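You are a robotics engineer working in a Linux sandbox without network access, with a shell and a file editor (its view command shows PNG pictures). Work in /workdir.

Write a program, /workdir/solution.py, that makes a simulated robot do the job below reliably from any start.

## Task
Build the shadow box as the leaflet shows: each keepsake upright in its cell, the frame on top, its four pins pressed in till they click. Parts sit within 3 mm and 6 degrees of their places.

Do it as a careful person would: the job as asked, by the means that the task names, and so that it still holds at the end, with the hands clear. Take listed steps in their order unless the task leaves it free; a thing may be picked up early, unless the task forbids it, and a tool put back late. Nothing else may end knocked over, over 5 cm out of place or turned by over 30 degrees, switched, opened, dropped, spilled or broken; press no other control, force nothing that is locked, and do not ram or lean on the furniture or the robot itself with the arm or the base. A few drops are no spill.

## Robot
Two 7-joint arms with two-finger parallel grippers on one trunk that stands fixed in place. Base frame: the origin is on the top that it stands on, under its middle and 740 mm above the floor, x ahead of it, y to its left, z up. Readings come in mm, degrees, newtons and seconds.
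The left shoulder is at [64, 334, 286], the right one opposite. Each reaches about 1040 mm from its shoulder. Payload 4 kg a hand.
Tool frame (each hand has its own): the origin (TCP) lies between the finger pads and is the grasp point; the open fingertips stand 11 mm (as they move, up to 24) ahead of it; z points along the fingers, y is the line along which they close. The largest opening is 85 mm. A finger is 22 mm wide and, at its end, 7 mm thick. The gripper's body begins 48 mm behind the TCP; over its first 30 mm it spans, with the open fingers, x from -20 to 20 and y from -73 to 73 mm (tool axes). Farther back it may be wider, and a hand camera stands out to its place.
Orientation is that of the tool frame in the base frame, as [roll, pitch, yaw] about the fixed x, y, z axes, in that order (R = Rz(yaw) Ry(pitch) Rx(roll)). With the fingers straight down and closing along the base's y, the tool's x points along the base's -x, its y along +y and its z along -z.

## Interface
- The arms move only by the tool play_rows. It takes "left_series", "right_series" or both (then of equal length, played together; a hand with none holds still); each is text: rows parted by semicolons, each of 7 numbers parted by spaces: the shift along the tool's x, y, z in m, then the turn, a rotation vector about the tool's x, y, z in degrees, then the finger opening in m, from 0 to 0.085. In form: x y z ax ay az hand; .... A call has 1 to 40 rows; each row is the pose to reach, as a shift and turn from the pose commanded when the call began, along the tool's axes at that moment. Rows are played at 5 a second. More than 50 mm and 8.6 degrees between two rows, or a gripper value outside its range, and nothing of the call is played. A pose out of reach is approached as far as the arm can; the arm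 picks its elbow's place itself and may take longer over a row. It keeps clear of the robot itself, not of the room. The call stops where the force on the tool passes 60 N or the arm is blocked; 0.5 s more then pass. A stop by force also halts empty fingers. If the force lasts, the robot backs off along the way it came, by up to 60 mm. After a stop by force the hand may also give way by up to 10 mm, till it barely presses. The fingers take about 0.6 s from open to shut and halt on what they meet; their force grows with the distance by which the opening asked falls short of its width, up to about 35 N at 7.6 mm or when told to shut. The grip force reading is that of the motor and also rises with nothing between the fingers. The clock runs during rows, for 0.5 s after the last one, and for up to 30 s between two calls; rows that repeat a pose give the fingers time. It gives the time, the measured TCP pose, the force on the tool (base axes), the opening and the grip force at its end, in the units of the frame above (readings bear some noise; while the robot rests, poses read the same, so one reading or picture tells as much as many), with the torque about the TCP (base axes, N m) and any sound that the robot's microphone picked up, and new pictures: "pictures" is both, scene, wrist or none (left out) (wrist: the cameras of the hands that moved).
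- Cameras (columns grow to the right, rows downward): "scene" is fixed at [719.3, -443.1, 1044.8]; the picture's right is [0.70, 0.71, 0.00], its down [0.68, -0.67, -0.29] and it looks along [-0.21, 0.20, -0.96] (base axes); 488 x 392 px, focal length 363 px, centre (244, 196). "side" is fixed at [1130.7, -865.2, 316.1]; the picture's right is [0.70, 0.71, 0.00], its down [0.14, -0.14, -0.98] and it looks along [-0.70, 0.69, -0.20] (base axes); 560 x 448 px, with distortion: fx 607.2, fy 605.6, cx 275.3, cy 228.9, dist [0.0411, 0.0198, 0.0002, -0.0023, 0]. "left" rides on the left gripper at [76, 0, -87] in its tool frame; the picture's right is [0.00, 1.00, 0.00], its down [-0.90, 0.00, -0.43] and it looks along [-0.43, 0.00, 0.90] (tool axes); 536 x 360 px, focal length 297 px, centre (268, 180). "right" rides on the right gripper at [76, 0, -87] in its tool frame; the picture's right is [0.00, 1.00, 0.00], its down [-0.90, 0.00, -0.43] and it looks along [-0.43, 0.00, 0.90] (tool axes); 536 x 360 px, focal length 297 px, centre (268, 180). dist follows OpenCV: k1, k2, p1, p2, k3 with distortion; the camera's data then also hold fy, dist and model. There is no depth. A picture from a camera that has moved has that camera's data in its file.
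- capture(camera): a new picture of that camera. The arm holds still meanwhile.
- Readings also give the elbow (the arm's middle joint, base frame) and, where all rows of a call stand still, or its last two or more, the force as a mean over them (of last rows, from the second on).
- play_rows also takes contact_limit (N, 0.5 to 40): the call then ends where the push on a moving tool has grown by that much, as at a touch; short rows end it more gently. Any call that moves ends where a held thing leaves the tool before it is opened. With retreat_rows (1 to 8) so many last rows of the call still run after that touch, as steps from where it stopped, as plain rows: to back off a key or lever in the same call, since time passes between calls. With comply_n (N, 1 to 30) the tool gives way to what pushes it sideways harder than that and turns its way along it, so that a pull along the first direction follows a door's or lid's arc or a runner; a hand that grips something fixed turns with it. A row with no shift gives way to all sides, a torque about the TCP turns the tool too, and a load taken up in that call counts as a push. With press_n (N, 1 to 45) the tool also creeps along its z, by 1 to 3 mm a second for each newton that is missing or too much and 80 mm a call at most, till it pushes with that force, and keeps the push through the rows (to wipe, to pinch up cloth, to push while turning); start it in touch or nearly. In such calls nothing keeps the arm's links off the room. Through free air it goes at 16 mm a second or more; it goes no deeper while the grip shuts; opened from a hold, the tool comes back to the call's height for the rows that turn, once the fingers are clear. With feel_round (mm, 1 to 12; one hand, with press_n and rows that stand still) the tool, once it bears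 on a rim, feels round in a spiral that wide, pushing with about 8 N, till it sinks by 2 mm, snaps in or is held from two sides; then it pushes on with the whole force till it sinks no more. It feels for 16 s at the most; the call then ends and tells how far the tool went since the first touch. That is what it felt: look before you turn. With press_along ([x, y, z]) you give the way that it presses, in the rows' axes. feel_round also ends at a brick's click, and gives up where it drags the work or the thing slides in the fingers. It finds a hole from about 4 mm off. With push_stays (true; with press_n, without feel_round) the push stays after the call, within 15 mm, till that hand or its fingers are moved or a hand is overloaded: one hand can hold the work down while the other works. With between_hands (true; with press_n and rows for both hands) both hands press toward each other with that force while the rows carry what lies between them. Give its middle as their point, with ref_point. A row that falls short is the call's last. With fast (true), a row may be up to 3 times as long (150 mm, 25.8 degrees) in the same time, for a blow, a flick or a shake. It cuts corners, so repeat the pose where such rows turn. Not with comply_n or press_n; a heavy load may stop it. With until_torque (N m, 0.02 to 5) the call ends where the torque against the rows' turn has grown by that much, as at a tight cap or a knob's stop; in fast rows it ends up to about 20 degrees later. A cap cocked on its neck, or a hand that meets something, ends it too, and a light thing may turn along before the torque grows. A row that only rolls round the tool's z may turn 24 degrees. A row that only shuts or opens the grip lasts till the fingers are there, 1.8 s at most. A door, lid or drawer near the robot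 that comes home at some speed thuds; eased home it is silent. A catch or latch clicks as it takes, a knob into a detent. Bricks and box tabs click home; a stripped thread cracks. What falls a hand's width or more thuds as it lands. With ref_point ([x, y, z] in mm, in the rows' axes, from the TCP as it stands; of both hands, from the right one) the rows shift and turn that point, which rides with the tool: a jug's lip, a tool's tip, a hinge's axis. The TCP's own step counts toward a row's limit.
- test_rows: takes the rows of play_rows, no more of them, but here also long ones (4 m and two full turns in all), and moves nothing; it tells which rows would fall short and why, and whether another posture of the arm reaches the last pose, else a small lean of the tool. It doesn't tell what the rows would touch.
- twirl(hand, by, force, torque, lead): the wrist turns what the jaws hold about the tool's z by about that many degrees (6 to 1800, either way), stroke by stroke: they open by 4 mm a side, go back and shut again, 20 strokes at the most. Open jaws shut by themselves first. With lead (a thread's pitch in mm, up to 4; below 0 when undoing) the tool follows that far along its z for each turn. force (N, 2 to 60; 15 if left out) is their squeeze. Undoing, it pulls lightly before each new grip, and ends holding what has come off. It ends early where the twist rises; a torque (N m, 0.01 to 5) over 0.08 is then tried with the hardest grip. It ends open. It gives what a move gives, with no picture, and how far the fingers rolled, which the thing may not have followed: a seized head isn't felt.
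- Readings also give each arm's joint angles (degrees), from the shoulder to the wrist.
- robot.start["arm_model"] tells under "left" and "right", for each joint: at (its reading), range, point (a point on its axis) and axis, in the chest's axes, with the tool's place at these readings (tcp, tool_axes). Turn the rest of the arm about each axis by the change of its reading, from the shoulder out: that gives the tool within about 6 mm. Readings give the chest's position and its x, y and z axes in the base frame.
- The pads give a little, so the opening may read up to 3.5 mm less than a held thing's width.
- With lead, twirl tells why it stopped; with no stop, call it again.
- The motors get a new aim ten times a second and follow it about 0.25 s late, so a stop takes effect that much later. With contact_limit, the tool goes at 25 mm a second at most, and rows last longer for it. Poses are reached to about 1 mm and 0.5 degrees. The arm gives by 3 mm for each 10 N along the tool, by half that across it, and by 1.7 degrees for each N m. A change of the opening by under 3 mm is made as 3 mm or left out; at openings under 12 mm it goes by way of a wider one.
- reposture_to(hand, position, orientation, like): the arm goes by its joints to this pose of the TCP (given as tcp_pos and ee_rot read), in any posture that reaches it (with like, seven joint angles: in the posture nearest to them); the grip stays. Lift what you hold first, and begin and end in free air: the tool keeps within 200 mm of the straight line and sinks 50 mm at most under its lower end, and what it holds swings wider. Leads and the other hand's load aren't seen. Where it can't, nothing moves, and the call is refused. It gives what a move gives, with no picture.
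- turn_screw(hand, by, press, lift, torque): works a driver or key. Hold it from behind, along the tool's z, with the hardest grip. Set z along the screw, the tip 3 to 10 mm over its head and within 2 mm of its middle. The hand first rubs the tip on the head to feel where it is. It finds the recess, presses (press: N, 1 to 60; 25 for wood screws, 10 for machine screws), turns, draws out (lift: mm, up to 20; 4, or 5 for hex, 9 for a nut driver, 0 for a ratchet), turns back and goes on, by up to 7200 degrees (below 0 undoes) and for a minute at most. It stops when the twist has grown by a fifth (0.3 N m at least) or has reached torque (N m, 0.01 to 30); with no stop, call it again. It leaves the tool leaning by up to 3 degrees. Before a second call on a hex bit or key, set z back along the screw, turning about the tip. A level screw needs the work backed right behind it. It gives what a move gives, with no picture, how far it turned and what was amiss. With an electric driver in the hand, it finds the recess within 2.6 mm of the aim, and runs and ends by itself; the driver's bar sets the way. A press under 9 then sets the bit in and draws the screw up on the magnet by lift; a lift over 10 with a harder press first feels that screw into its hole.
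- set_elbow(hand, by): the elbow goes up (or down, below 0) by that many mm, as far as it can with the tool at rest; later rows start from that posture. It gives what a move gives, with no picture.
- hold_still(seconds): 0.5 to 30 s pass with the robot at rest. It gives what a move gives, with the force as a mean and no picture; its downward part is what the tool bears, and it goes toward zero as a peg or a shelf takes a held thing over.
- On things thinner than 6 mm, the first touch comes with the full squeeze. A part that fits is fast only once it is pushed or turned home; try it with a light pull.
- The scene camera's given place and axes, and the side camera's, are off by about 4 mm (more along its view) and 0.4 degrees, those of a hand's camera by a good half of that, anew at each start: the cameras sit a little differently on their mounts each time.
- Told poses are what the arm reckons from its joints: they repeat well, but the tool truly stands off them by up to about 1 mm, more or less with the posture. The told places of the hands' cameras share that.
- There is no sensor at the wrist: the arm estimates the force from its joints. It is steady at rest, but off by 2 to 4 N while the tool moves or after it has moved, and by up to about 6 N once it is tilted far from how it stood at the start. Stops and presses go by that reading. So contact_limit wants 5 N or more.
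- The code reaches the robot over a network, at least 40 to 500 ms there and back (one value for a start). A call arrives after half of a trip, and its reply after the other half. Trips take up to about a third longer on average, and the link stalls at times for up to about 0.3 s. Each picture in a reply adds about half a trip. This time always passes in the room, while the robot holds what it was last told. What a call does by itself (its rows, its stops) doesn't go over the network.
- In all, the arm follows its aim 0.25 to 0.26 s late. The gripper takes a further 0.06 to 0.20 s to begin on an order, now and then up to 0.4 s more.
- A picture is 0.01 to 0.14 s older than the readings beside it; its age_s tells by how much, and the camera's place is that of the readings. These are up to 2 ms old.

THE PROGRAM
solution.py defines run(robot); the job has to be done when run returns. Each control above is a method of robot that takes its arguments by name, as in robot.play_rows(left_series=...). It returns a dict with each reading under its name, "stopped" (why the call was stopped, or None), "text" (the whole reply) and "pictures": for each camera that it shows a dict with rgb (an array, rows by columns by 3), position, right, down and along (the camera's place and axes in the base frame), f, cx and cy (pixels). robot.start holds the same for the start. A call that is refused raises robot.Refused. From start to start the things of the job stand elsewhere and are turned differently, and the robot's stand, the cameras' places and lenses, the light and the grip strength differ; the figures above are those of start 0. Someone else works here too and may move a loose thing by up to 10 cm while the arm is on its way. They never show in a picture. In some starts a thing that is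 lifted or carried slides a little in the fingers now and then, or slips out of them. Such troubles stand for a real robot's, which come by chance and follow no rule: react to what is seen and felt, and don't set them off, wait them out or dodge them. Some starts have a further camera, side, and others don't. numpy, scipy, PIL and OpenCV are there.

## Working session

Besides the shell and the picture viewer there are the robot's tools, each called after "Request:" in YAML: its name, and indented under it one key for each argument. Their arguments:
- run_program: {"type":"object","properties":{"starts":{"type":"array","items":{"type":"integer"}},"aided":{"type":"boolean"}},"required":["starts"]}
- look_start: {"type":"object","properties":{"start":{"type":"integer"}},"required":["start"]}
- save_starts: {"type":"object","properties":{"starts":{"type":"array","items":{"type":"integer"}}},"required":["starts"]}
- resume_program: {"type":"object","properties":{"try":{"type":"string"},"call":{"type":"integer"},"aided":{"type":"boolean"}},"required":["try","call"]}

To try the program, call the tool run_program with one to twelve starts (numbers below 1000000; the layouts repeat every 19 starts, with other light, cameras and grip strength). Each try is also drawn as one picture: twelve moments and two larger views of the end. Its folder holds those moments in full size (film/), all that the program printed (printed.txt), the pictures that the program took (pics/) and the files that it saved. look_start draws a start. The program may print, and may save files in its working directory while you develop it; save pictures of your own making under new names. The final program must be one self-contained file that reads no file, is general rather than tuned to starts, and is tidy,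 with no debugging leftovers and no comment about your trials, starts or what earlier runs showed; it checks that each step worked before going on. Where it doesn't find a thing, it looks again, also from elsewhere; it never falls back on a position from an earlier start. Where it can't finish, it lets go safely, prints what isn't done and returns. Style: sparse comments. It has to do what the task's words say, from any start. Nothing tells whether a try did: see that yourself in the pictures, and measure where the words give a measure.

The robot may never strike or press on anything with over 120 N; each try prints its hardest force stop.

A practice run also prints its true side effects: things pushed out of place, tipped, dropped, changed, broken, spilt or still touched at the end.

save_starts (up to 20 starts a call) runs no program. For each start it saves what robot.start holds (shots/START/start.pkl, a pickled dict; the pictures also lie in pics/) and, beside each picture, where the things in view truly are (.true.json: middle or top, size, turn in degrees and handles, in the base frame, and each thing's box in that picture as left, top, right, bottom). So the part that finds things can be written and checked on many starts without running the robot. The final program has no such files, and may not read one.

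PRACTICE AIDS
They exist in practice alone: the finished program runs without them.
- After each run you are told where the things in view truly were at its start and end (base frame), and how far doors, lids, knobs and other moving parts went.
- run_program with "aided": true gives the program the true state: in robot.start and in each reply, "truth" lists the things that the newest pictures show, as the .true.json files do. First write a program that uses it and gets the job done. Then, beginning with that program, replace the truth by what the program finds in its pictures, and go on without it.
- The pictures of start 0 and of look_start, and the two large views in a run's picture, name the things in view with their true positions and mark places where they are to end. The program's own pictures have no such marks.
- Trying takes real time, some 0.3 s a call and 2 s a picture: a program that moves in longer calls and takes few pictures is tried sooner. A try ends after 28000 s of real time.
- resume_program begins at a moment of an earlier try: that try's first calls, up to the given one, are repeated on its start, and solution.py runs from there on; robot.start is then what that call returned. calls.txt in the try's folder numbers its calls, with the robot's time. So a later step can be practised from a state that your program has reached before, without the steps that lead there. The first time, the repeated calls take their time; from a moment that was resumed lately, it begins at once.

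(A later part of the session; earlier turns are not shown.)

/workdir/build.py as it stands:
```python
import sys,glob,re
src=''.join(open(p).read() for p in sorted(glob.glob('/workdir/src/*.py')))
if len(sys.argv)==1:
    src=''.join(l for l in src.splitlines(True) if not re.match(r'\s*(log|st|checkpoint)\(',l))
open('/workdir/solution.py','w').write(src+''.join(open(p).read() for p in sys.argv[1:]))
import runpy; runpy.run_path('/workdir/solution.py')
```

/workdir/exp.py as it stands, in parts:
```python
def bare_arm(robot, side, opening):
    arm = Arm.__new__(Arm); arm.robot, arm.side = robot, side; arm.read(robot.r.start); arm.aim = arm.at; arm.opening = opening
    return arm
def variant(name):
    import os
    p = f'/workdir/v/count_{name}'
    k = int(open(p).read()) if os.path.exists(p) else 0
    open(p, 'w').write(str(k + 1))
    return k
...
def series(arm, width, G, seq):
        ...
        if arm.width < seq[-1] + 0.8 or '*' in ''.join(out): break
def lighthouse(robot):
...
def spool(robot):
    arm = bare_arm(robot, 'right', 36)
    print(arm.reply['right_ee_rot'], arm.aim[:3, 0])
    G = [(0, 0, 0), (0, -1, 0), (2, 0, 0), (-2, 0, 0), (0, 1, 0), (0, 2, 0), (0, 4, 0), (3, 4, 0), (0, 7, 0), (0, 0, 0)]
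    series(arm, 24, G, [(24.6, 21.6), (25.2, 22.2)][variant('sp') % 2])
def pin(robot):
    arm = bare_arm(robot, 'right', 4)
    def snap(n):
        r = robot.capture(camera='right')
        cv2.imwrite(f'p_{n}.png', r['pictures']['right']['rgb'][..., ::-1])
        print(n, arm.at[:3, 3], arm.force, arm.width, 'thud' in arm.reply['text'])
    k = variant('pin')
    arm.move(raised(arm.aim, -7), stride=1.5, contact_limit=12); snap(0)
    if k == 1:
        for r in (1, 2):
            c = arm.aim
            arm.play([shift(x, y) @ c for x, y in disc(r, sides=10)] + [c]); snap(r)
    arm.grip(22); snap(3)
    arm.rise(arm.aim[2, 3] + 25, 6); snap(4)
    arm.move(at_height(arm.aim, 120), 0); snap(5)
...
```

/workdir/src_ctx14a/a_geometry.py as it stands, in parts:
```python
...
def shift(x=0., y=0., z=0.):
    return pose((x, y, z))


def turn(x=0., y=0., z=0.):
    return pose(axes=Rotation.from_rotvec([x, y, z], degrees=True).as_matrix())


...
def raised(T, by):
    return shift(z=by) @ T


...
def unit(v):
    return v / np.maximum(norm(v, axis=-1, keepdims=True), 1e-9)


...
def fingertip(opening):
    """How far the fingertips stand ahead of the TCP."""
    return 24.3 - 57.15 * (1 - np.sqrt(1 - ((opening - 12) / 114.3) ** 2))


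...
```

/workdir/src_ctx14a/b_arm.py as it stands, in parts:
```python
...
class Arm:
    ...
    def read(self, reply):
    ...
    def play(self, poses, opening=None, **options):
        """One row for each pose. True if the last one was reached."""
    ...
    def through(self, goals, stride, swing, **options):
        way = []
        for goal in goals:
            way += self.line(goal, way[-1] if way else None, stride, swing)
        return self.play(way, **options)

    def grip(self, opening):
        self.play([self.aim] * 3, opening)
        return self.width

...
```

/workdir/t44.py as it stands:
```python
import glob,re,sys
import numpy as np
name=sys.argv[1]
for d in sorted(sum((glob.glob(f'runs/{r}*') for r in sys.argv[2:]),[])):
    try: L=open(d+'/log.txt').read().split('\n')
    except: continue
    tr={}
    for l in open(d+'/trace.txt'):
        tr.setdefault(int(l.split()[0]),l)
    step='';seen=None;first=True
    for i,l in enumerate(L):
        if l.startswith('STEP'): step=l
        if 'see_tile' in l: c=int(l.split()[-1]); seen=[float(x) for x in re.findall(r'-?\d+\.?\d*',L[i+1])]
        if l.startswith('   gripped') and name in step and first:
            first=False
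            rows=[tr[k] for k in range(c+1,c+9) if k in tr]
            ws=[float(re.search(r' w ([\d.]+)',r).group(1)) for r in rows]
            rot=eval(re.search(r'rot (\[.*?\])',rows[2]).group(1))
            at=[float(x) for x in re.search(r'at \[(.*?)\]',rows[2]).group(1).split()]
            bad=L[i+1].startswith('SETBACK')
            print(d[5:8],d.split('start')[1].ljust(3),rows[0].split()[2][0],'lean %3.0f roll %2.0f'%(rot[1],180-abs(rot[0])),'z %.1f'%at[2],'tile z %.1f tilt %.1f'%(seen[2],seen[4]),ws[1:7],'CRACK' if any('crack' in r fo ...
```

Request:
resume_program:
  try: "093_start123"
  call: 341

```text
start 123: the program ran to its end; ended at 693 s after 40 calls; force stops 0; side effects: sb spool is still touched; picture: runs/112_start123/film.png
truly, at the start (base frame, mm): keepsake case middle [495.0, -182.0, 18.0], turned 0.0 degrees; lighthouse tile middle [248.0, -205.0, 19.0], turned -3.0 degrees; star tile middle [333.0, -128.0, 17.0], turned 0.0 degrees; boat tile middle [163.0, -282.0, 18.0], turned 3.0 degrees; compass tile middle [109.0, -102.0, 14.0], turned 163.0 degrees; heart tile middle [333.0, -282.0, 18.0], turned 2.0 degrees; bottle tile middle [248.0, -128.0, 18.0], turned -2.0 degrees; house tile middle [238.0, -310.0, 18.0], turned -111.0 degrees; photo tile middle [333.0, -205.0, 17.0], turned -3.0 degrees; spool tile middle [137.0, -215.0, 20.0], turned 173.0 degrees; long divider middle [755.0, -319.0, 17.0], turned 2.0 degrees; short divider middle [753.0, -254.0, 17.0], turned 2.0 degrees; long divider middle [754.0, -286.0, 17.0], turned 2.0 degrees; short divider middle [752.0, -221.0, 17.0], turned 2.0 degrees; glazed frame middle [748.0, -110.0, 20.0], turned 2.0 degrees; corner pin middle [186.0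, -108.0, 15.0], turned 176.0 degrees
truly, at the end (base frame, mm): keepsake case middle [499.0, -177.0, 18.0], turned 0.0 degrees; lighthouse tile middle [440.0, -126.0, 17.0], turned 0.0 degrees; star tile middle [499.0, -126.0, 15.0], turned 0.0 degrees; boat tile middle [556.0, -126.0, 16.0], turned 0.0 degrees; compass tile middle [440.0, -176.0, 15.0], turned 0.0 degrees; heart tile middle [499.0, -176.0, 16.0], turned 0.0 degrees; bottle tile middle [559.0, -176.0, 16.0], turned 0.0 degrees; house tile middle [441.0, -227.0, 16.0], turned 0.0 degrees; photo tile middle [499.0, -228.0, 15.0], turned 2.0 degrees; spool tile middle [138.0, -216.0, 20.0], turned 172.0 degrees; long divider middle [499.0, -202.0, 19.0], turned 0.0 degrees; short divider middle [528.0, -177.0, 19.0], turned 90.0 degrees; long divider middle [499.0, -151.0, 19.0], turned 0.0 degrees; short divider middle [469.0, -177.0, 19.0], turned 90.0 degrees; glazed frame middle [748.0, -110.0, 20.0], turned 2.0 degrees; corner pin middle [185.0, -112.0, 15.0], turned -96.0 degrees
time 637.1
[-180.0, 27.5, 83.1] [ 0.11  0.88 -0.46]
0 0 0 Fz -0.1 24.6:24.5/0.2 21.6:23.6/10.5
0 -1 0 Fz 3.3 24.6:23.9/0.3 21.6:23.6/9.4
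2 0 0 Fz -0.2 24.6:24.8/0.0 21.6:23.6/6.5
-2 0 0 Fz 0.2 24.6:24.8/0.2 21.6:23.6/10.0
0 1 0 Fz 0.8 24.6:24.8/0.1 21.6:23.2/4.9
0 2 0 Fz -0.7 24.6:24.8/0.2 21.6:23.2/5.1
0 4 0 Fz -0.9 24.6:24.8/0.0 21.6:23.2/5.0
3 4 0 Fz 0.2 24.6:24.8/0.2 21.6:23.2/4.9
0 7 0 Fz -0.5 24.6:24.8/0.0 21.6:22.9/4.3
0 0 0 Fz 0.8 24.6:24.5/0.0 21.6:22.3/8.4
```

```bash
cd /workdir && python3 t44.py star 090 093 | cut -c1-150 | head -26; python3 - <<'EOF'
s=open('exp.py').read()
a=s.index('def lighthouse'); b=s.index('def spool(')
s=s[:a]+'''def lighthouse(robot):
    side = min(('left', 'right'), key=lambda s: robot.start[s + '_grip_width'])
    G = [(0, 3, 0), (-2, 3, 0), (0, 3, -9.5), (-2, 3, -9.5), (0, 4, -19.5), (0, 5, 10), (-2, 6, -30), (1, 3, -9.5), (-1.5, 4, 5), (-1.5, 4, -15), (0, 6, -30), (0, 3, 0)]
    series(bare_arm(robot, side, 31), 19, G, (19.5, 16.5))
'''+s[b:]
open('exp.py','w').write(s)
EOF
python3 build.py dev.py exp.py
```

```text
090 103 r lean  -0 roll  0 z 41.3 tile z 10.3 tilt 0.3 [40.3, 30.4, 28.5, 31.2, 28.5, 28.5]  
090 104 r lean   0 roll  0 z 40.1 tile z 9.3 tilt 0.4 [40.4, 30.4, 28.4, 31.2, 28.4, 28.4]  
090 106 r lean   0 roll  1 z 40.0 tile z 9.5 tilt 1.0 [40.9, 30.8, 28.3, 31.1, 28.3, 28.3]  
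090 107 r lean  -1 roll  0 z 33.3 tile z 2.7 tilt 1.2 [40.4, 30.4, 28.4, 31.2, 28.4, 28.4]  
090 108 r lean  -1 roll  0 z 40.1 tile z 9.6 tilt 0.6 [40.8, 30.8, 28.4, 31.2, 28.4, 28.4]  
090 109 r lean   0 roll  1 z 41.3 tile z 10.0 tilt 0.7 [40.3, 30.4, 28.5, 31.2, 28.5, 28.5]  
090 110 r lean  -0 roll  0 z 32.2 tile z 1.6 tilt 0.3 [40.5, 30.3, 28.5, 31.2, 28.5, 28.5]  
090 111 r lean   0 roll  0 z 41.2 tile z -2.8 tilt 14.9 [40.3, 30.4, 27.3, 30.4, 26.4, 31.3]  BAD
090 112 r lean  -0 roll  0 z 40.8 tile z 10.2 tilt 0.5 [40.0, 31.2, 28.3, 31.2, 28.3, 28.3]  
090 113 r lean   0 roll  0 z 34.1 tile z 2.5 tilt 0.1 [40.3, 30.4, 28.5, 31.2, 28.5, 28.5]  
090 114 r lean  -0 roll  0 z 40.7 tile z 10.2 tilt 0.3 [40.4, 30.4, 28.4, 30.8, 28.4, 28.4]  
090 115 r lean   0 roll  0 z 41.5 tile z 10.4 tilt 0.1 [40.8, 30.7, 28.3, 31.2, 28.3, 28.3]  
093 117 r lean   0 roll  0 z 41.3 tile z 10.1 tilt 0.4 [40.8, 30.8, 28.4, 31.3, 28.4, 28.4]  
093 118 r lean  10 roll  0 z 31.8 tile z 1.6 tilt 0.4 [40.8, 30.8, 28.4, 31.2, 28.4, 28.4]  BAD
093 119 r lean  -0 roll  0 z 40.9 tile z 8.8 tilt 1.4 [40.4, 30.4, 28.4, 31.2, 28.4, 28.4]  
093 120 r lean   0 roll  0 z 40.3 tile z 9.5 tilt 0.6 [40.3, 30.4, 28.4, 31.1, 28.4, 28.4]  
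093 121 r lean  -0 roll  0 z 40.6 tile z 10.0 tilt 0.6 [40.4, 30.4, 28.4, 31.2, 28.4, 28.4]  
093 122 r lean   0 roll  0 z 40.5 tile z 10.4 tilt 0.2 [40.3, 30.4, 28.4, 31.1, 28.4, 28.4]  
093 123 r lean   0 roll  0 z 39.8 tile z 9.1 tilt 0.3 [40.9, 30.7, 28.5, 31.3, 28.5, 28.5]  
093 124 r lean   0 roll  1 z 40.6 tile z 9.9 tilt 0.6 [40.5, 30.4, 28.4, 31.2, 28.4, 28.4]  
093 125 r lean  -0 roll  0 z 41.0 tile z 10.4 tilt 0.3 [40.8, 30.8, 28.4, 31.2, 28.4, 28.4]  
093 126 r lean  -0 roll  0 z 33.3 tile z 2.6 tilt 0.8 [40.8, 30.7, 28.3, 31.2, 28.3, 28.3]  
093 127 r lean  -0 roll  1 z 40.4 tile z 9.7 tilt 0.4 [40.4, 30.4, 28.4, 31.2, 28.4, 28.4]  
```

Request:
resume_program:
  try: "093_start116"
  call: 156

```text
start 116: the program ran to its end; ended at 323 s after 4 calls; force stops 0; side effects: sb lighthouse is still touched; picture: runs/113_start116/film.png
truly, at the start (base frame, mm): keepsake case middle [515.0, -172.0, 18.0], turned -82.0 degrees; lighthouse tile middle [248.0, -205.0, 19.0], turned -3.0 degrees; star tile middle [333.0, -128.0, 17.0], turned 0.0 degrees; boat tile middle [163.0, -282.0, 18.0], turned 3.0 degrees; compass tile middle [116.0, -83.0, 15.0], turned 39.0 degrees; heart tile middle [329.0, -305.0, 18.0], turned -169.0 degrees; bottle tile middle [181.0, 17.0, 10.0], turned -6.0 degrees; house tile middle [247.0, -320.0, 18.0], turned 38.0 degrees; photo tile middle [333.0, -205.0, 17.0], turned -3.0 degrees; spool tile middle [163.0, -205.0, 20.0], turned 0.0 degrees; long divider middle [758.0, -328.0, 17.0], turned 2.0 degrees; short divider middle [755.0, -262.0, 17.0], turned 2.0 degrees; long divider middle [756.0, -295.0, 17.0], turned 2.0 degrees; short divider middle [754.0, -229.0, 17.0], turned 2.0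 degrees; glazed frame middle [749.0, -118.0, 20.0], turned 2.0 degrees; corner pin middle [112.0, -220.0, 6.0], turned -160.0 degrees
truly, at the end (base frame, mm): 
time 316.2
0 3 0 Fz -0.3 19.5:19.8/0.1 16.5:16.6/0.0
```

Request:
resume_program:
  try: "065_start81"
  call: 164

```text
start 81: the program ran to its end; ended at 314 s after 4 calls; force stops 0; side effects: none; picture: runs/114_start81/film.png
truly, at the start (base frame, mm): keepsake case middle [496.0, -219.0, 18.0], turned -1.0 degrees; lighthouse tile middle [248.0, -205.0, 19.0], turned -3.0 degrees; star tile middle [333.0, -128.0, 17.0], turned 0.0 degrees; boat tile middle [165.0, -299.0, 18.0], turned 103.0 degrees; compass tile middle [138.0, -103.0, 17.0], turned -22.0 degrees; heart tile middle [333.0, -282.0, 18.0], turned 2.0 degrees; bottle tile middle [248.0, -128.0, 18.0], turned -2.0 degrees; house tile middle [248.0, -282.0, 18.0], turned 1.0 degrees; photo tile middle [333.0, -205.0, 17.0], turned -3.0 degrees; spool tile middle [117.0, -198.0, 19.0], turned 38.0 degrees; long divider middle [751.0, -328.0, 17.0], turned 1.0 degrees; short divider middle [750.0, -262.0, 17.0], turned 1.0 degrees; long divider middle [750.0, -295.0, 17.0], turned 1.0 degrees; short divider middle [749.0, -229.0, 17.0], turned 1.0 degrees; glazed frame middle [747.0, -118.0, 20.0], turned 1.0 degrees; corner pin middle [182.0, -238.0, 15.0], turned -174.0 degrees
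truly, at the end (base frame, mm): 
time 308.2
0 3 0 Fz 0.9 19.5:20.0/0.0 16.5:16.7/0.0
```

Request:
resume_program:
  try: "065_start82"
  call: 189

```text
start 82: the program ran to its end; ended at 375 s after 24 calls; force stops 0; side effects: sb lighthouse is still touched; picture: runs/115_start82/film.png
truly, at the start (base frame, mm): keepsake case middle [555.0, -192.0, 18.0], turned 0.0 degrees; lighthouse tile middle [298.0, -205.0, 19.0], turned -3.0 degrees; star tile middle [414.0, -114.0, 17.0], turned 106.0 degrees; boat tile middle [191.0, -311.0, 18.0], turned -146.0 degrees; compass tile middle [274.0, -107.0, 17.0], turned 112.0 degrees; heart tile middle [383.0, -282.0, 18.0], turned 2.0 degrees; bottle tile middle [297.0, 30.0, 10.0], turned 70.0 degrees; house tile middle [298.0, -282.0, 18.0], turned 1.0 degrees; photo tile middle [409.0, -203.0, 17.0], turned -97.0 degrees; spool tile middle [193.0, -168.0, 20.0], turned 180.0 degrees; long divider middle [785.0, -331.0, 17.0], turned 0.0 degrees; short divider middle [785.0, -265.0, 17.0], turned 0.0 degrees; long divider middle [785.0, -298.0, 17.0], turned 0.0 degrees; short divider middle [785.0, -232.0, 17.0], turned 0.0 degrees; glazed frame middle [785.0, -121.0, 20.0], turned 0.0 degrees; corner pin middle [223.0, -52.0, 27.0], turned -90.0 degrees
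truly, at the end (base frame, mm): keepsake case middle [560.0, -195.0, 18.0], turned 1.0 degrees; lighthouse tile middle [298.0, -205.0, 19.0], turned -2.0 degrees; star tile middle [414.0, -114.0, 17.0], turned 106.0 degrees; boat tile middle [191.0, -311.0, 18.0], turned -146.0 degrees; compass tile middle [274.0, -107.0, 17.0], turned 112.0 degrees; heart tile middle [383.0, -282.0, 18.0], turned 2.0 degrees; bottle tile middle [297.0, 30.0, 10.0], turned 70.0 degrees; house tile middle [298.0, -282.0, 18.0], turned 1.0 degrees; photo tile middle [409.0, -203.0, 17.0], turned -97.0 degrees; spool tile middle [193.0, -168.0, 20.0], turned 180.0 degrees; long divider middle [560.0, -220.0, 19.0], turned 1.0 degrees; short divider middle [589.0, -195.0, 19.0], turned -89.0 degrees; long divider middle [559.0, -169.0, 19.0], turned 1.0 degrees; short divider middle [530.0, -196.0, 19.0], turned -89.0 degrees; glazed frame middle [785.0, -121.0, 20.0], turned 0.0 degrees; corner pin middle [223.0, -52.0, 27.0], turned -90.0 degrees
time 339.5
0 3 0 Fz 0.0 19.5:19.1/0.1 16.5:18.8/7.3
-2 3 0 Fz 0.2 19.5:18.8/0.0 16.5:18.3/7.5
0 3 -9.5 Fz 0.1 19.5:19.7/0.1 16.5:18.8/5.1
-2 3 -9.5 Fz 0.5 19.5:20.0/0.0 16.5:18.3/5.6
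0 4 -19.5 Fz 0.3 19.5:19.7/0.1 16.5:18.8/5.5
0 5 10 Fz -0.4 19.5:20.0/0.2 16.5:17.1/1.7
```

```bash
cd /workdir && python3 - <<'EOF'
s=open('exp.py').read()
a=s.index('def lighthouse'); b=s.index('def spool(')
s=s[:a]+'''def lighthouse(robot):
    side = min(('left', 'right'), key=lambda s: robot.start[s + '_grip_width'])
    k = variant('lh')
    dx = (4.5, 9, 3, 14)[k % 4]
    G = [(dx, 3, 0), (dx, 3, -9.5), (dx, 4, -19.5), (dx, 4, 10), (dx, 3, -5), (dx + 1, 3, 0), (dx - 1, 3, 0), (dx, 2, -9.5)]
    series(bare_arm(robot, side, 31), 19, G, (21.2, 16) if dx < 8 else (20.2, 15) if dx < 12 else (20, 14.5))
'''+s[b:]
open('exp.py','w').write(s)
EOF
rm -f v/count_*; python3 build.py dev.py exp.py
```

```text
(no output)
```

Request:
resume_program:
  try: "093_start116"
  call: 156

```text
start 116: the program ran to its end; ended at 324 s after 4 calls; force stops 0; side effects: sb lighthouse is still touched; picture: runs/116_start116/film.png
truly, at the start (base frame, mm): keepsake case middle [515.0, -172.0, 18.0], turned -82.0 degrees; lighthouse tile middle [248.0, -205.0, 19.0], turned -3.0 degrees; star tile middle [333.0, -128.0, 17.0], turned 0.0 degrees; boat tile middle [163.0, -282.0, 18.0], turned 3.0 degrees; compass tile middle [116.0, -83.0, 15.0], turned 39.0 degrees; heart tile middle [329.0, -305.0, 18.0], turned -169.0 degrees; bottle tile middle [181.0, 17.0, 10.0], turned -6.0 degrees; house tile middle [247.0, -320.0, 18.0], turned 38.0 degrees; photo tile middle [333.0, -205.0, 17.0], turned -3.0 degrees; spool tile middle [163.0, -205.0, 20.0], turned 0.0 degrees; long divider middle [758.0, -328.0, 17.0], turned 2.0 degrees; short divider middle [755.0, -262.0, 17.0], turned 2.0 degrees; long divider middle [756.0, -295.0, 17.0],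 turned 2.0 degrees; short divider middle [754.0, -229.0, 17.0], turned 2.0 degrees; glazed frame middle [749.0, -118.0, 20.0], turned 2.0 degrees; corner pin middle [112.0, -220.0, 6.0], turned -160.0 degrees
truly, at the end (base frame, mm): 
time 316.2
4.5 3 0 Fz 0.5 21.2:20.8/0.1 16:16.0/0.0
```

Request:
resume_program:
  try: "093_start116"
  call: 156

```text
start 116: the program ran to its end; ended at 324 s after 4 calls; force stops 0; side effects: sb lighthouse is still touched; picture: runs/117_start116/film.png
truly, at the start (base frame, mm): keepsake case middle [515.0, -172.0, 18.0], turned -82.0 degrees; lighthouse tile middle [248.0, -205.0, 19.0], turned -3.0 degrees; star tile middle [333.0, -128.0, 17.0], turned 0.0 degrees; boat tile middle [163.0, -282.0, 18.0], turned 3.0 degrees; compass tile middle [116.0, -83.0, 15.0], turned 39.0 degrees; heart tile middle [329.0, -305.0, 18.0], turned -169.0 degrees; bottle tile middle [181.0, 17.0, 10.0], turned -6.0 degrees; house tile middle [247.0, -320.0, 18.0], turned 38.0 degrees; photo tile middle [333.0, -205.0, 17.0], turned -3.0 degrees; spool tile middle [163.0, -205.0, 20.0], turned 0.0 degrees; long divider middle [758.0, -328.0, 17.0], turned 2.0 degrees; short divider middle [755.0, -262.0, 17.0], turned 2.0 degrees; long divider middle [756.0, -295.0, 17.0], turned 2.0 degrees; short divider middle [754.0, -229.0, 17.0], turned 2.0 degrees; glazed frame middle [749.0, -118.0, 20.0], turned 2.0 degrees; corner pin middle [112.0, -220.0, 6.0], turned -160.0 degrees
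truly, at the end (base frame, mm): 
time 316.2
9 3 0 Fz 0.3 20.2:19.8/0.1 15:14.7/0.0
```

```bash
cd /workdir && python3 - <<'EOF'
s=open('exp.py').read()
a=s.index('def lighthouse'); b=s.index('def spool(')
s=s[:a]+'''def lighthouse(robot):
    arm = bare_arm(robot, 'left', 31); base = arm.aim
    def snap(n):
        r = robot.capture(camera='left')
        cv2.imwrite(f'p_{n}.png', r['pictures']['left']['rgb'][..., ::-1])
    x = unit(arm.aim[:3, 0] * [1, 1, 0])
    T = shift(*(x * 9)) @ raised(base, 3)
    arm.through([raised(arm.aim, 2), raised(T, 2), T], 3, 5); snap(0)
    for k, o in enumerate((20.2, 15, 12, 31)):
        try: arm.grip(o)
        except Setback: print('LEFT')
        print(o, arm.width, arm.reply['left_grip_force'], arm.force, 'crack' in arm.reply['text']); snap(k + 1)
    robot.hold_still(seconds=10); snap(5)
'''+s[b:]
open('exp.py','w').write(s)
EOF
python3 build.py dev.py exp.py
```

```text
(no output)
```

Request:
resume_program:
  try: "093_start116"
  call: 156

```text
start 116: the program ran to its end; ended at 339 s after 12 calls; force stops 0; side effects: none; picture: runs/118_start116/film.png
truly, at the start (base frame, mm): keepsake case middle [515.0, -172.0, 18.0], turned -82.0 degrees; lighthouse tile middle [248.0, -205.0, 19.0], turned -3.0 degrees; star tile middle [333.0, -128.0, 17.0], turned 0.0 degrees; boat tile middle [163.0, -282.0, 18.0], turned 3.0 degrees; compass tile middle [116.0, -83.0, 15.0], turned 39.0 degrees; heart tile middle [329.0, -305.0, 18.0], turned -169.0 degrees; bottle tile middle [181.0, 17.0, 10.0], turned -6.0 degrees; house tile middle [247.0, -320.0, 18.0], turned 38.0 degrees; photo tile middle [333.0, -205.0, 17.0], turned -3.0 degrees; spool tile middle [163.0, -205.0, 20.0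], turned 0.0 degrees; long divider middle [758.0, -328.0, 17.0], turned 2.0 degrees; short divider middle [755.0, -262.0, 17.0], turned 2.0 degrees; long divider middle [756.0, -295.0, 17.0], turned 2.0 degrees; short divider middle [754.0, -229.0, 17.0], turned 2.0 degrees; glazed frame middle [749.0, -118.0, 20.0], turned 2.0 degrees; corner pin middle [112.0, -220.0, 6.0], turned -160.0 degrees
truly, at the end (base frame, mm): 
time 316.2
20.2 20.5 0.1 [-0.9  0.   0.9] False
15 16.6 8.3 [-0.9  0.   1.1] False
12 16.6 18.8 [-0.9 -0.1  1. ] False
31 30.7 0.0 [-1.  0.  1.] False
```

```bash
cd /workdir && python3 - <<'EOF'
import cv2,numpy as np
ims=[]
for k in range(6):
    im=cv2.imread(f'runs/118_start116/p_{k}.png')
    ims.append(cv2.resize(im[170:300,188:348],None,fx=3,fy=3,interpolation=cv2.INTER_CUBIC))
cv2.imwrite('v/a.png',np.vstack([np.hstack(ims[:3]),np.hstack(ims[3:])]))
EOF
```

```text
(no output)
```

View /workdir/v/a.png

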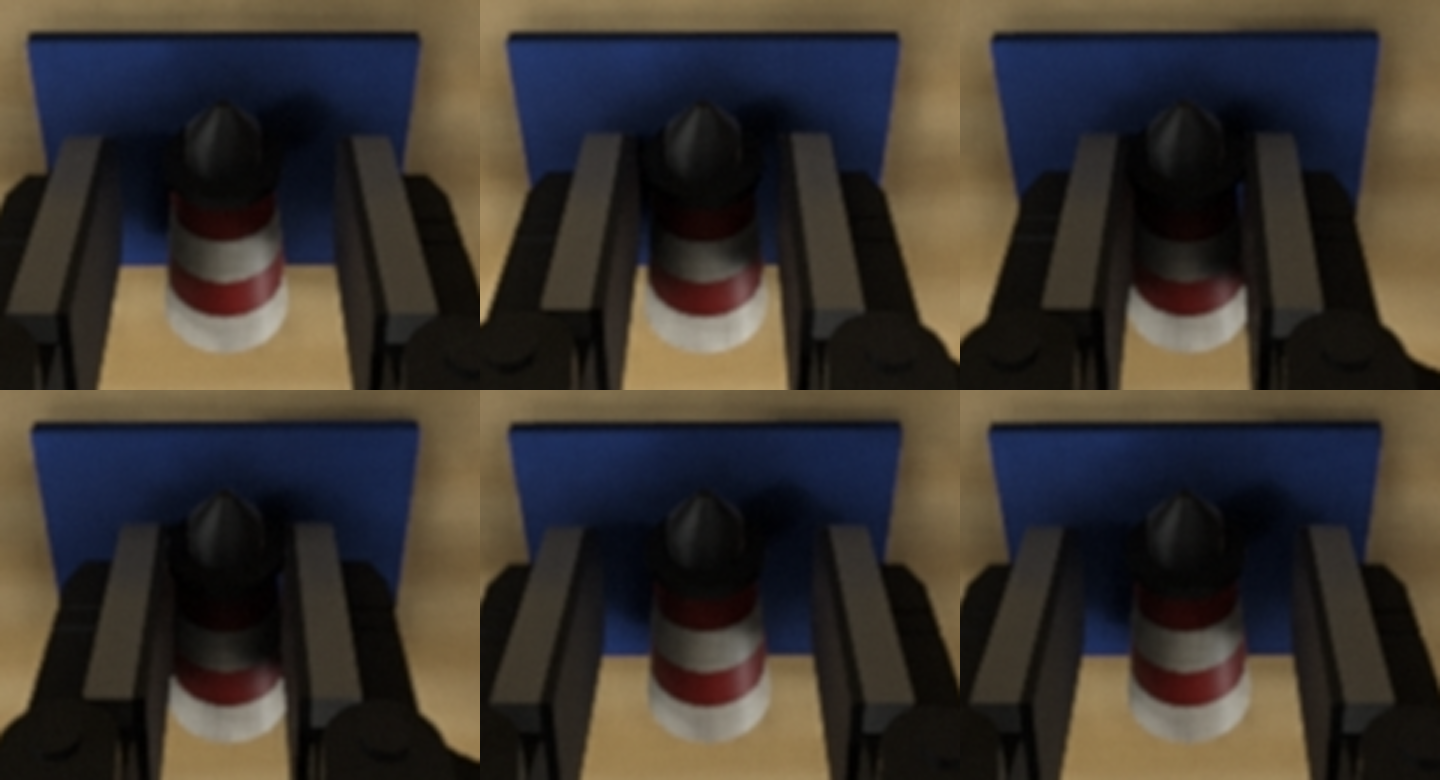

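```bash
cd /workdir && python3 - <<'EOF'
s=open('exp.py').read()
a=s.index('def lighthouse'); b=s.index('def spool(')
s=s[:a]+'''def lighthouse(robot):
    arm = bare_arm(robot, 'left', 31); base = arm.aim
    def snap(n):
        r = robot.capture(camera='left')
        cv2.imwrite(f'p_{n}.png', r['pictures']['left']['rgb'][..., ::-1])
    series(arm, 19, [(9, 3, 0)], (20.2, 15)); snap(0)
    robot.hold_still(seconds=3); snap(1)
    for k, o in enumerate((31, 20.2, 15)):
        try: arm.grip(o)
        except Setback: print('LEFT')
        print(o, arm.width, arm.reply['left_grip_force'], arm.force, 'crack' in arm.reply['text']); snap(k + 2)
    arm.grip(31); robot.hold_still(seconds=10); snap(5)
'''+s[b:]
open('exp.py','w').write(s)
EOF
python3 build.py dev.py exp.py
```

```text
(no output)
```

Request:
resume_program:
  try: "093_start116"
  call: 156

```text
start 116: the program ran to its end; ended at 348 s after 16 calls; force stops 0; side effects: none; picture: runs/119_start116/film.png
truly, at the start (base frame, mm): keepsake case middle [515.0, -172.0, 18.0], turned -82.0 degrees; lighthouse tile middle [248.0, -205.0, 19.0], turned -3.0 degrees; star tile middle [333.0, -128.0, 17.0], turned 0.0 degrees; boat tile middle [163.0, -282.0, 18.0], turned 3.0 degrees; compass tile middle [116.0, -83.0, 15.0], turned 39.0 degrees; heart tile middle [329.0, -305.0, 18.0], turned -169.0 degrees; bottle tile middle [181.0, 17.0, 10.0], turned -6.0 degrees; house tile middle [247.0, -320.0, 18.0], turned 38.0 degrees; photo tile middle [333.0, -205.0, 17.0], turned -3.0 degrees; spool tile middle [163.0, -205.0, 20.0], turned 0.0 degrees; long divider middle [758.0, -328.0, 17.0], turned 2.0 degrees; short divider middle [755.0, -262.0, 17.0], turned 2.0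 degrees; long divider middle [756.0, -295.0, 17.0], turned 2.0 degrees; short divider middle [754.0, -229.0, 17.0], turned 2.0 degrees; glazed frame middle [749.0, -118.0, 20.0], turned 2.0 degrees; corner pin middle [112.0, -220.0, 6.0], turned -160.0 degrees
truly, at the end (base frame, mm): 
time 316.2
9 3 0 Fz -0.4 20.2:20.5/0.0 15:16.6/8.4
31 31.4 0.1 [-2.5 -0.3 -0.5] False
20.2 19.8 0.1 [-2.5 -0.5 -0.5] False
15 16.6 8.8 [-2.6 -0.3 -0.4] False
```

```bash
cd /workdir && python3 - <<'EOF'
import cv2,numpy as np
ims=[]
for k in range(6):
    im=cv2.imread(f'runs/119_start116/p_{k}.png')
    ims.append(cv2.resize(im[170:300,188:348],None,fx=3,fy=3,interpolation=cv2.INTER_CUBIC))
cv2.imwrite('v/a.png',np.vstack([np.hstack(ims[:3]),np.hstack(ims[3:])]))
EOF
```

```text
(no output)
```

View /workdir/v/a.png

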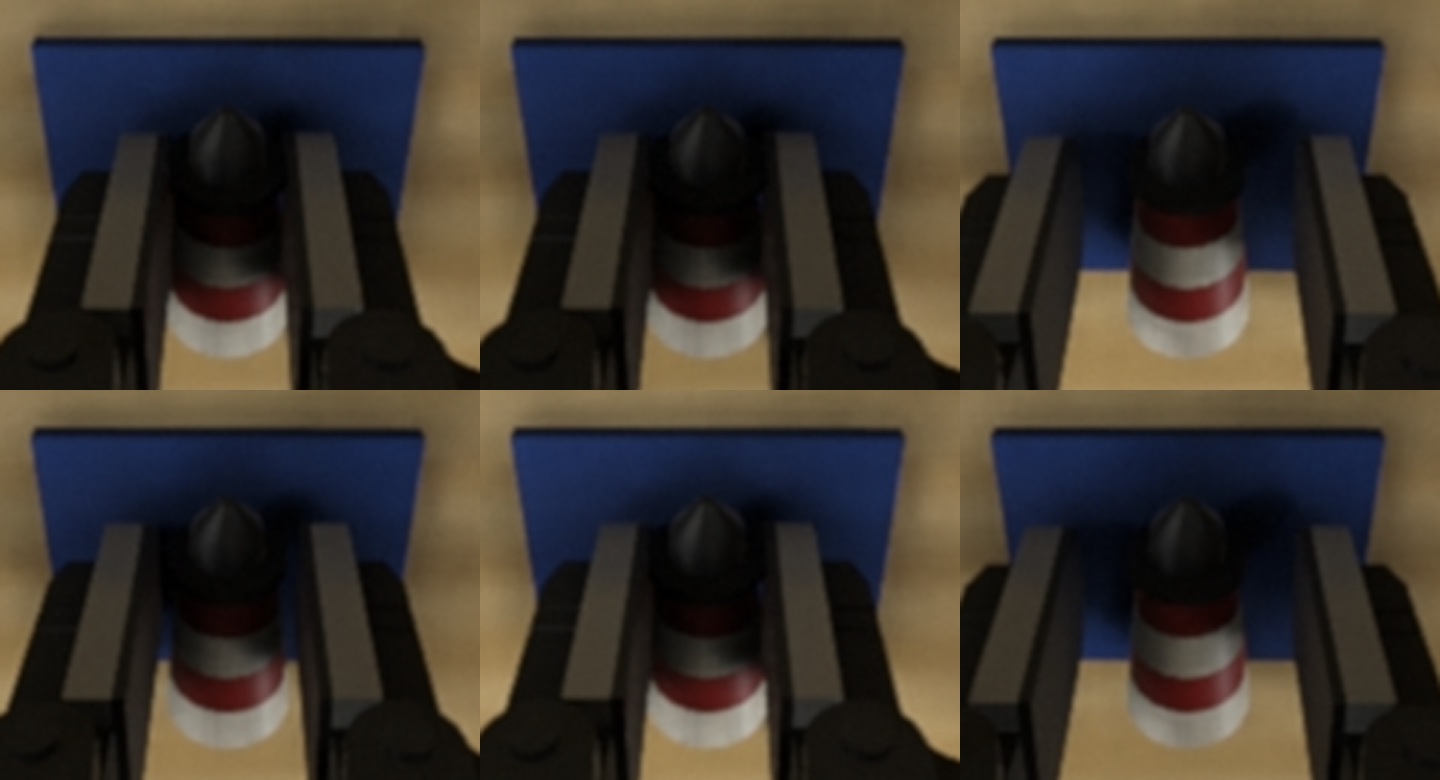

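```bash
cd /workdir && python3 - <<'EOF'
s=open('exp.py').read()
a=s.index('def spool('); b=s.index('def pin(')
s=s[:a]+'''def trials(arm, width, seq, n, dz=(0, 1.2), seed=0):
    rng = np.random.default_rng(seed); base = arm.aim; tip = shift(z=fingertip(width))
    x = unit(base[:3, 0] * [1, 1, 0]); y = base[:3, 1]; c = shift(*(base @ tip)[:3, 3])
    res = []
    for k in range(n):
        T = shift(*(x * rng.uniform(-1.5, 1.5) + y * rng.uniform(-1, 1))) @ c @ turn(z=rng.uniform(-1.5, 1.5)) @ inv(c) @ raised(base, rng.uniform(*dz))
        arm.play([arm.aim] * 2 + [raised(T, 1), T, T], width + 10) if k == 0 else (arm.grip(width + 8), arm.play([raised(T, 1), T, T]))
        out = []
        for o in seq:
            try: arm.grip(o)
            except Setback: out.append('LEFT')
            out.append(f"{arm.width}{'*' if 'crack' in arm.reply['text'] else ''}")
        res.append(' '.join(out) + f"/{arm.reply[arm.side + '_grip_force']}")
        if arm.width < seq[-1] + 0.7 or '*' in res[-1]: break
    print(seq, len(res), '|', ' | '.join(res))
def spool(robot):
    arm = bare_arm(robot, 'right', 36); k = variant('sp')
    trials(arm, 24, [(24.6, 21.6), (26.2, 23, 26.2, 22)][k % 2], 25, seed=k)
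'''+s[b:]
open('exp.py','w').write(s)
EOF
rm -f v/count_*; python3 build.py dev.py exp.py
```

```text
(no output)
```

Request:
resume_program:
  try: "093_start123"
  call: 341

```text
start 123: the program ran to its end; ended at 677 s after 27 calls; force stops 0; side effects: sb spool broken; picture: runs/120_start123/film.png
truly, at the start (base frame, mm): keepsake case middle [495.0, -182.0, 18.0], turned 0.0 degrees; lighthouse tile middle [248.0, -205.0, 19.0], turned -3.0 degrees; star tile middle [333.0, -128.0, 17.0], turned 0.0 degrees; boat tile middle [163.0, -282.0, 18.0], turned 3.0 degrees; compass tile middle [109.0, -102.0, 14.0], turned 163.0 degrees; heart tile middle [333.0, -282.0, 18.0], turned 2.0 degrees; bottle tile middle [248.0, -128.0, 18.0], turned -2.0 degrees; house tile middle [238.0, -310.0, 18.0], turned -111.0 degrees; photo tile middle [333.0, -205.0, 17.0], turned -3.0 degrees; spool tile middle [137.0, -215.0, 20.0], turned 173.0 degrees; long divider middle [755.0, -319.0, 17.0], turned 2.0 degrees; short divider middle [753.0, -254.0, 17.0], turned 2.0 degrees; long divider middle [754.0, -286.0, 17.0], turned 2.0 degrees; short divider middle [752.0, -221.0, 17.0], turned 2.0 degrees; glazed frame middle [748.0, -110.0, 20.0], turned 2.0 degrees; corner pin middle [186.0, -108.0, 15.0], turned 176.0 degrees
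truly, at the end (base frame, mm): keepsake case middle [499.0, -177.0, 18.0], turned 0.0 degrees; lighthouse tile middle [440.0, -126.0, 17.0], turned 0.0 degrees; star tile middle [499.0, -126.0, 15.0], turned 0.0 degrees; boat tile middle [556.0, -126.0, 16.0], turned 0.0 degrees; compass tile middle [440.0, -176.0, 15.0], turned 0.0 degrees; heart tile middle [499.0, -176.0, 16.0], turned 0.0 degrees; bottle tile middle [559.0, -176.0, 16.0], turned 0.0 degrees; house tile middle [441.0, -227.0, 16.0], turned 0.0 degrees; photo tile middle [499.0, -228.0, 15.0], turned 2.0 degrees; spool tile middle [137.0, -216.0, 20.0], turned 172.0 degrees; long divider middle [499.0, -202.0, 19.0], turned 0.0 degrees; short divider middle [528.0, -177.0, 19.0], turned 90.0 degrees; long divider middle [499.0, -151.0, 19.0], turned 0.0 degrees; short divider middle [469.0, -177.0, 19.0], turned 90.0 degrees; glazed frame middle [748.0, -110.0, 20.0], turned 2.0 degrees; corner pin middle [185.0, -112.0, 15.0], turned -96.0 degrees
time 637.1
(24.6, 21.6) 7 | 24.5 23.2/10.0 | 24.8 23.6/5.5 | 24.8 23.2/6.4 | 24.8 23.2/6.0 | 24.8 23.6/5.9 | 24.8 23.6/5.7 | 24.8 LEFT 22.0*/0.0
```

Request:
resume_program:
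  try: "093_start123"
  call: 341

```text
start 123: the program ran to its end; ended at 644 s after 5 calls; force stops 0; side effects: sb spool broken; sb spool is still touched; picture: runs/121_start123/film.png
truly, at the start (base frame, mm): keepsake case middle [495.0, -182.0, 18.0], turned 0.0 degrees; lighthouse tile middle [248.0, -205.0, 19.0], turned -3.0 degrees; star tile middle [333.0, -128.0, 17.0], turned 0.0 degrees; boat tile middle [163.0, -282.0, 18.0], turned 3.0 degrees; compass tile middle [109.0, -102.0, 14.0], turned 163.0 degrees; heart tile middle [333.0, -282.0, 18.0], turned 2.0 degrees; bottle tile middle [248.0, -128.0, 18.0], turned -2.0 degrees; house tile middle [238.0, -310.0, 18.0], turned -111.0 degrees; photo tile middle [333.0, -205.0, 17.0], turned -3.0 degrees; spool tile middle [137.0, -215.0, 20.0], turned 173.0 degrees; long divider middle [755.0, -319.0, 17.0], turned 2.0 degrees; short divider middle [753.0, -254.0, 17.0], turned 2.0 degrees; long divider middle [754.0, -286.0, 17.0], turned 2.0 degrees; short divider middle [752.0, -221.0, 17.0], turned 2.0 degrees; glazed frame middle [748.0, -110.0, 20.0], turned 2.0 degrees; corner pin middle [186.0, -108.0, 15.0], turned 176.0 degrees
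truly, at the end (base frame, mm): keepsake case middle [499.0, -177.0, 18.0], turned 0.0 degrees; lighthouse tile middle [440.0, -126.0, 17.0], turned 0.0 degrees; star tile middle [499.0, -126.0, 15.0], turned 0.0 degrees; boat tile middle [556.0, -126.0, 16.0], turned 0.0 degrees; compass tile middle [440.0, -176.0, 15.0], turned 0.0 degrees; heart tile middle [499.0, -176.0, 16.0], turned 0.0 degrees; bottle tile middle [559.0, -176.0, 16.0], turned 0.0 degrees; house tile middle [441.0, -227.0, 16.0], turned 0.0 degrees; photo tile middle [499.0, -228.0, 15.0], turned 2.0 degrees; spool tile middle [139.0, -215.0, 20.0], turned 173.0 degrees; long divider middle [499.0, -202.0, 19.0], turned 0.0 degrees; short divider middle [528.0, -177.0, 19.0], turned 90.0 degrees; long divider middle [499.0, -151.0, 19.0], turned 0.0 degrees; short divider middle [469.0, -177.0, 19.0], turned 90.0 degrees; glazed frame middle [748.0, -110.0, 20.0], turned 2.0 degrees; corner pin middle [185.0, -112.0, 15.0], turned -96.0 degrees
time 637.1
(26.2, 23, 26.2, 22) 1 | 26.0 23.6 26.4 21.1*/35.2
```

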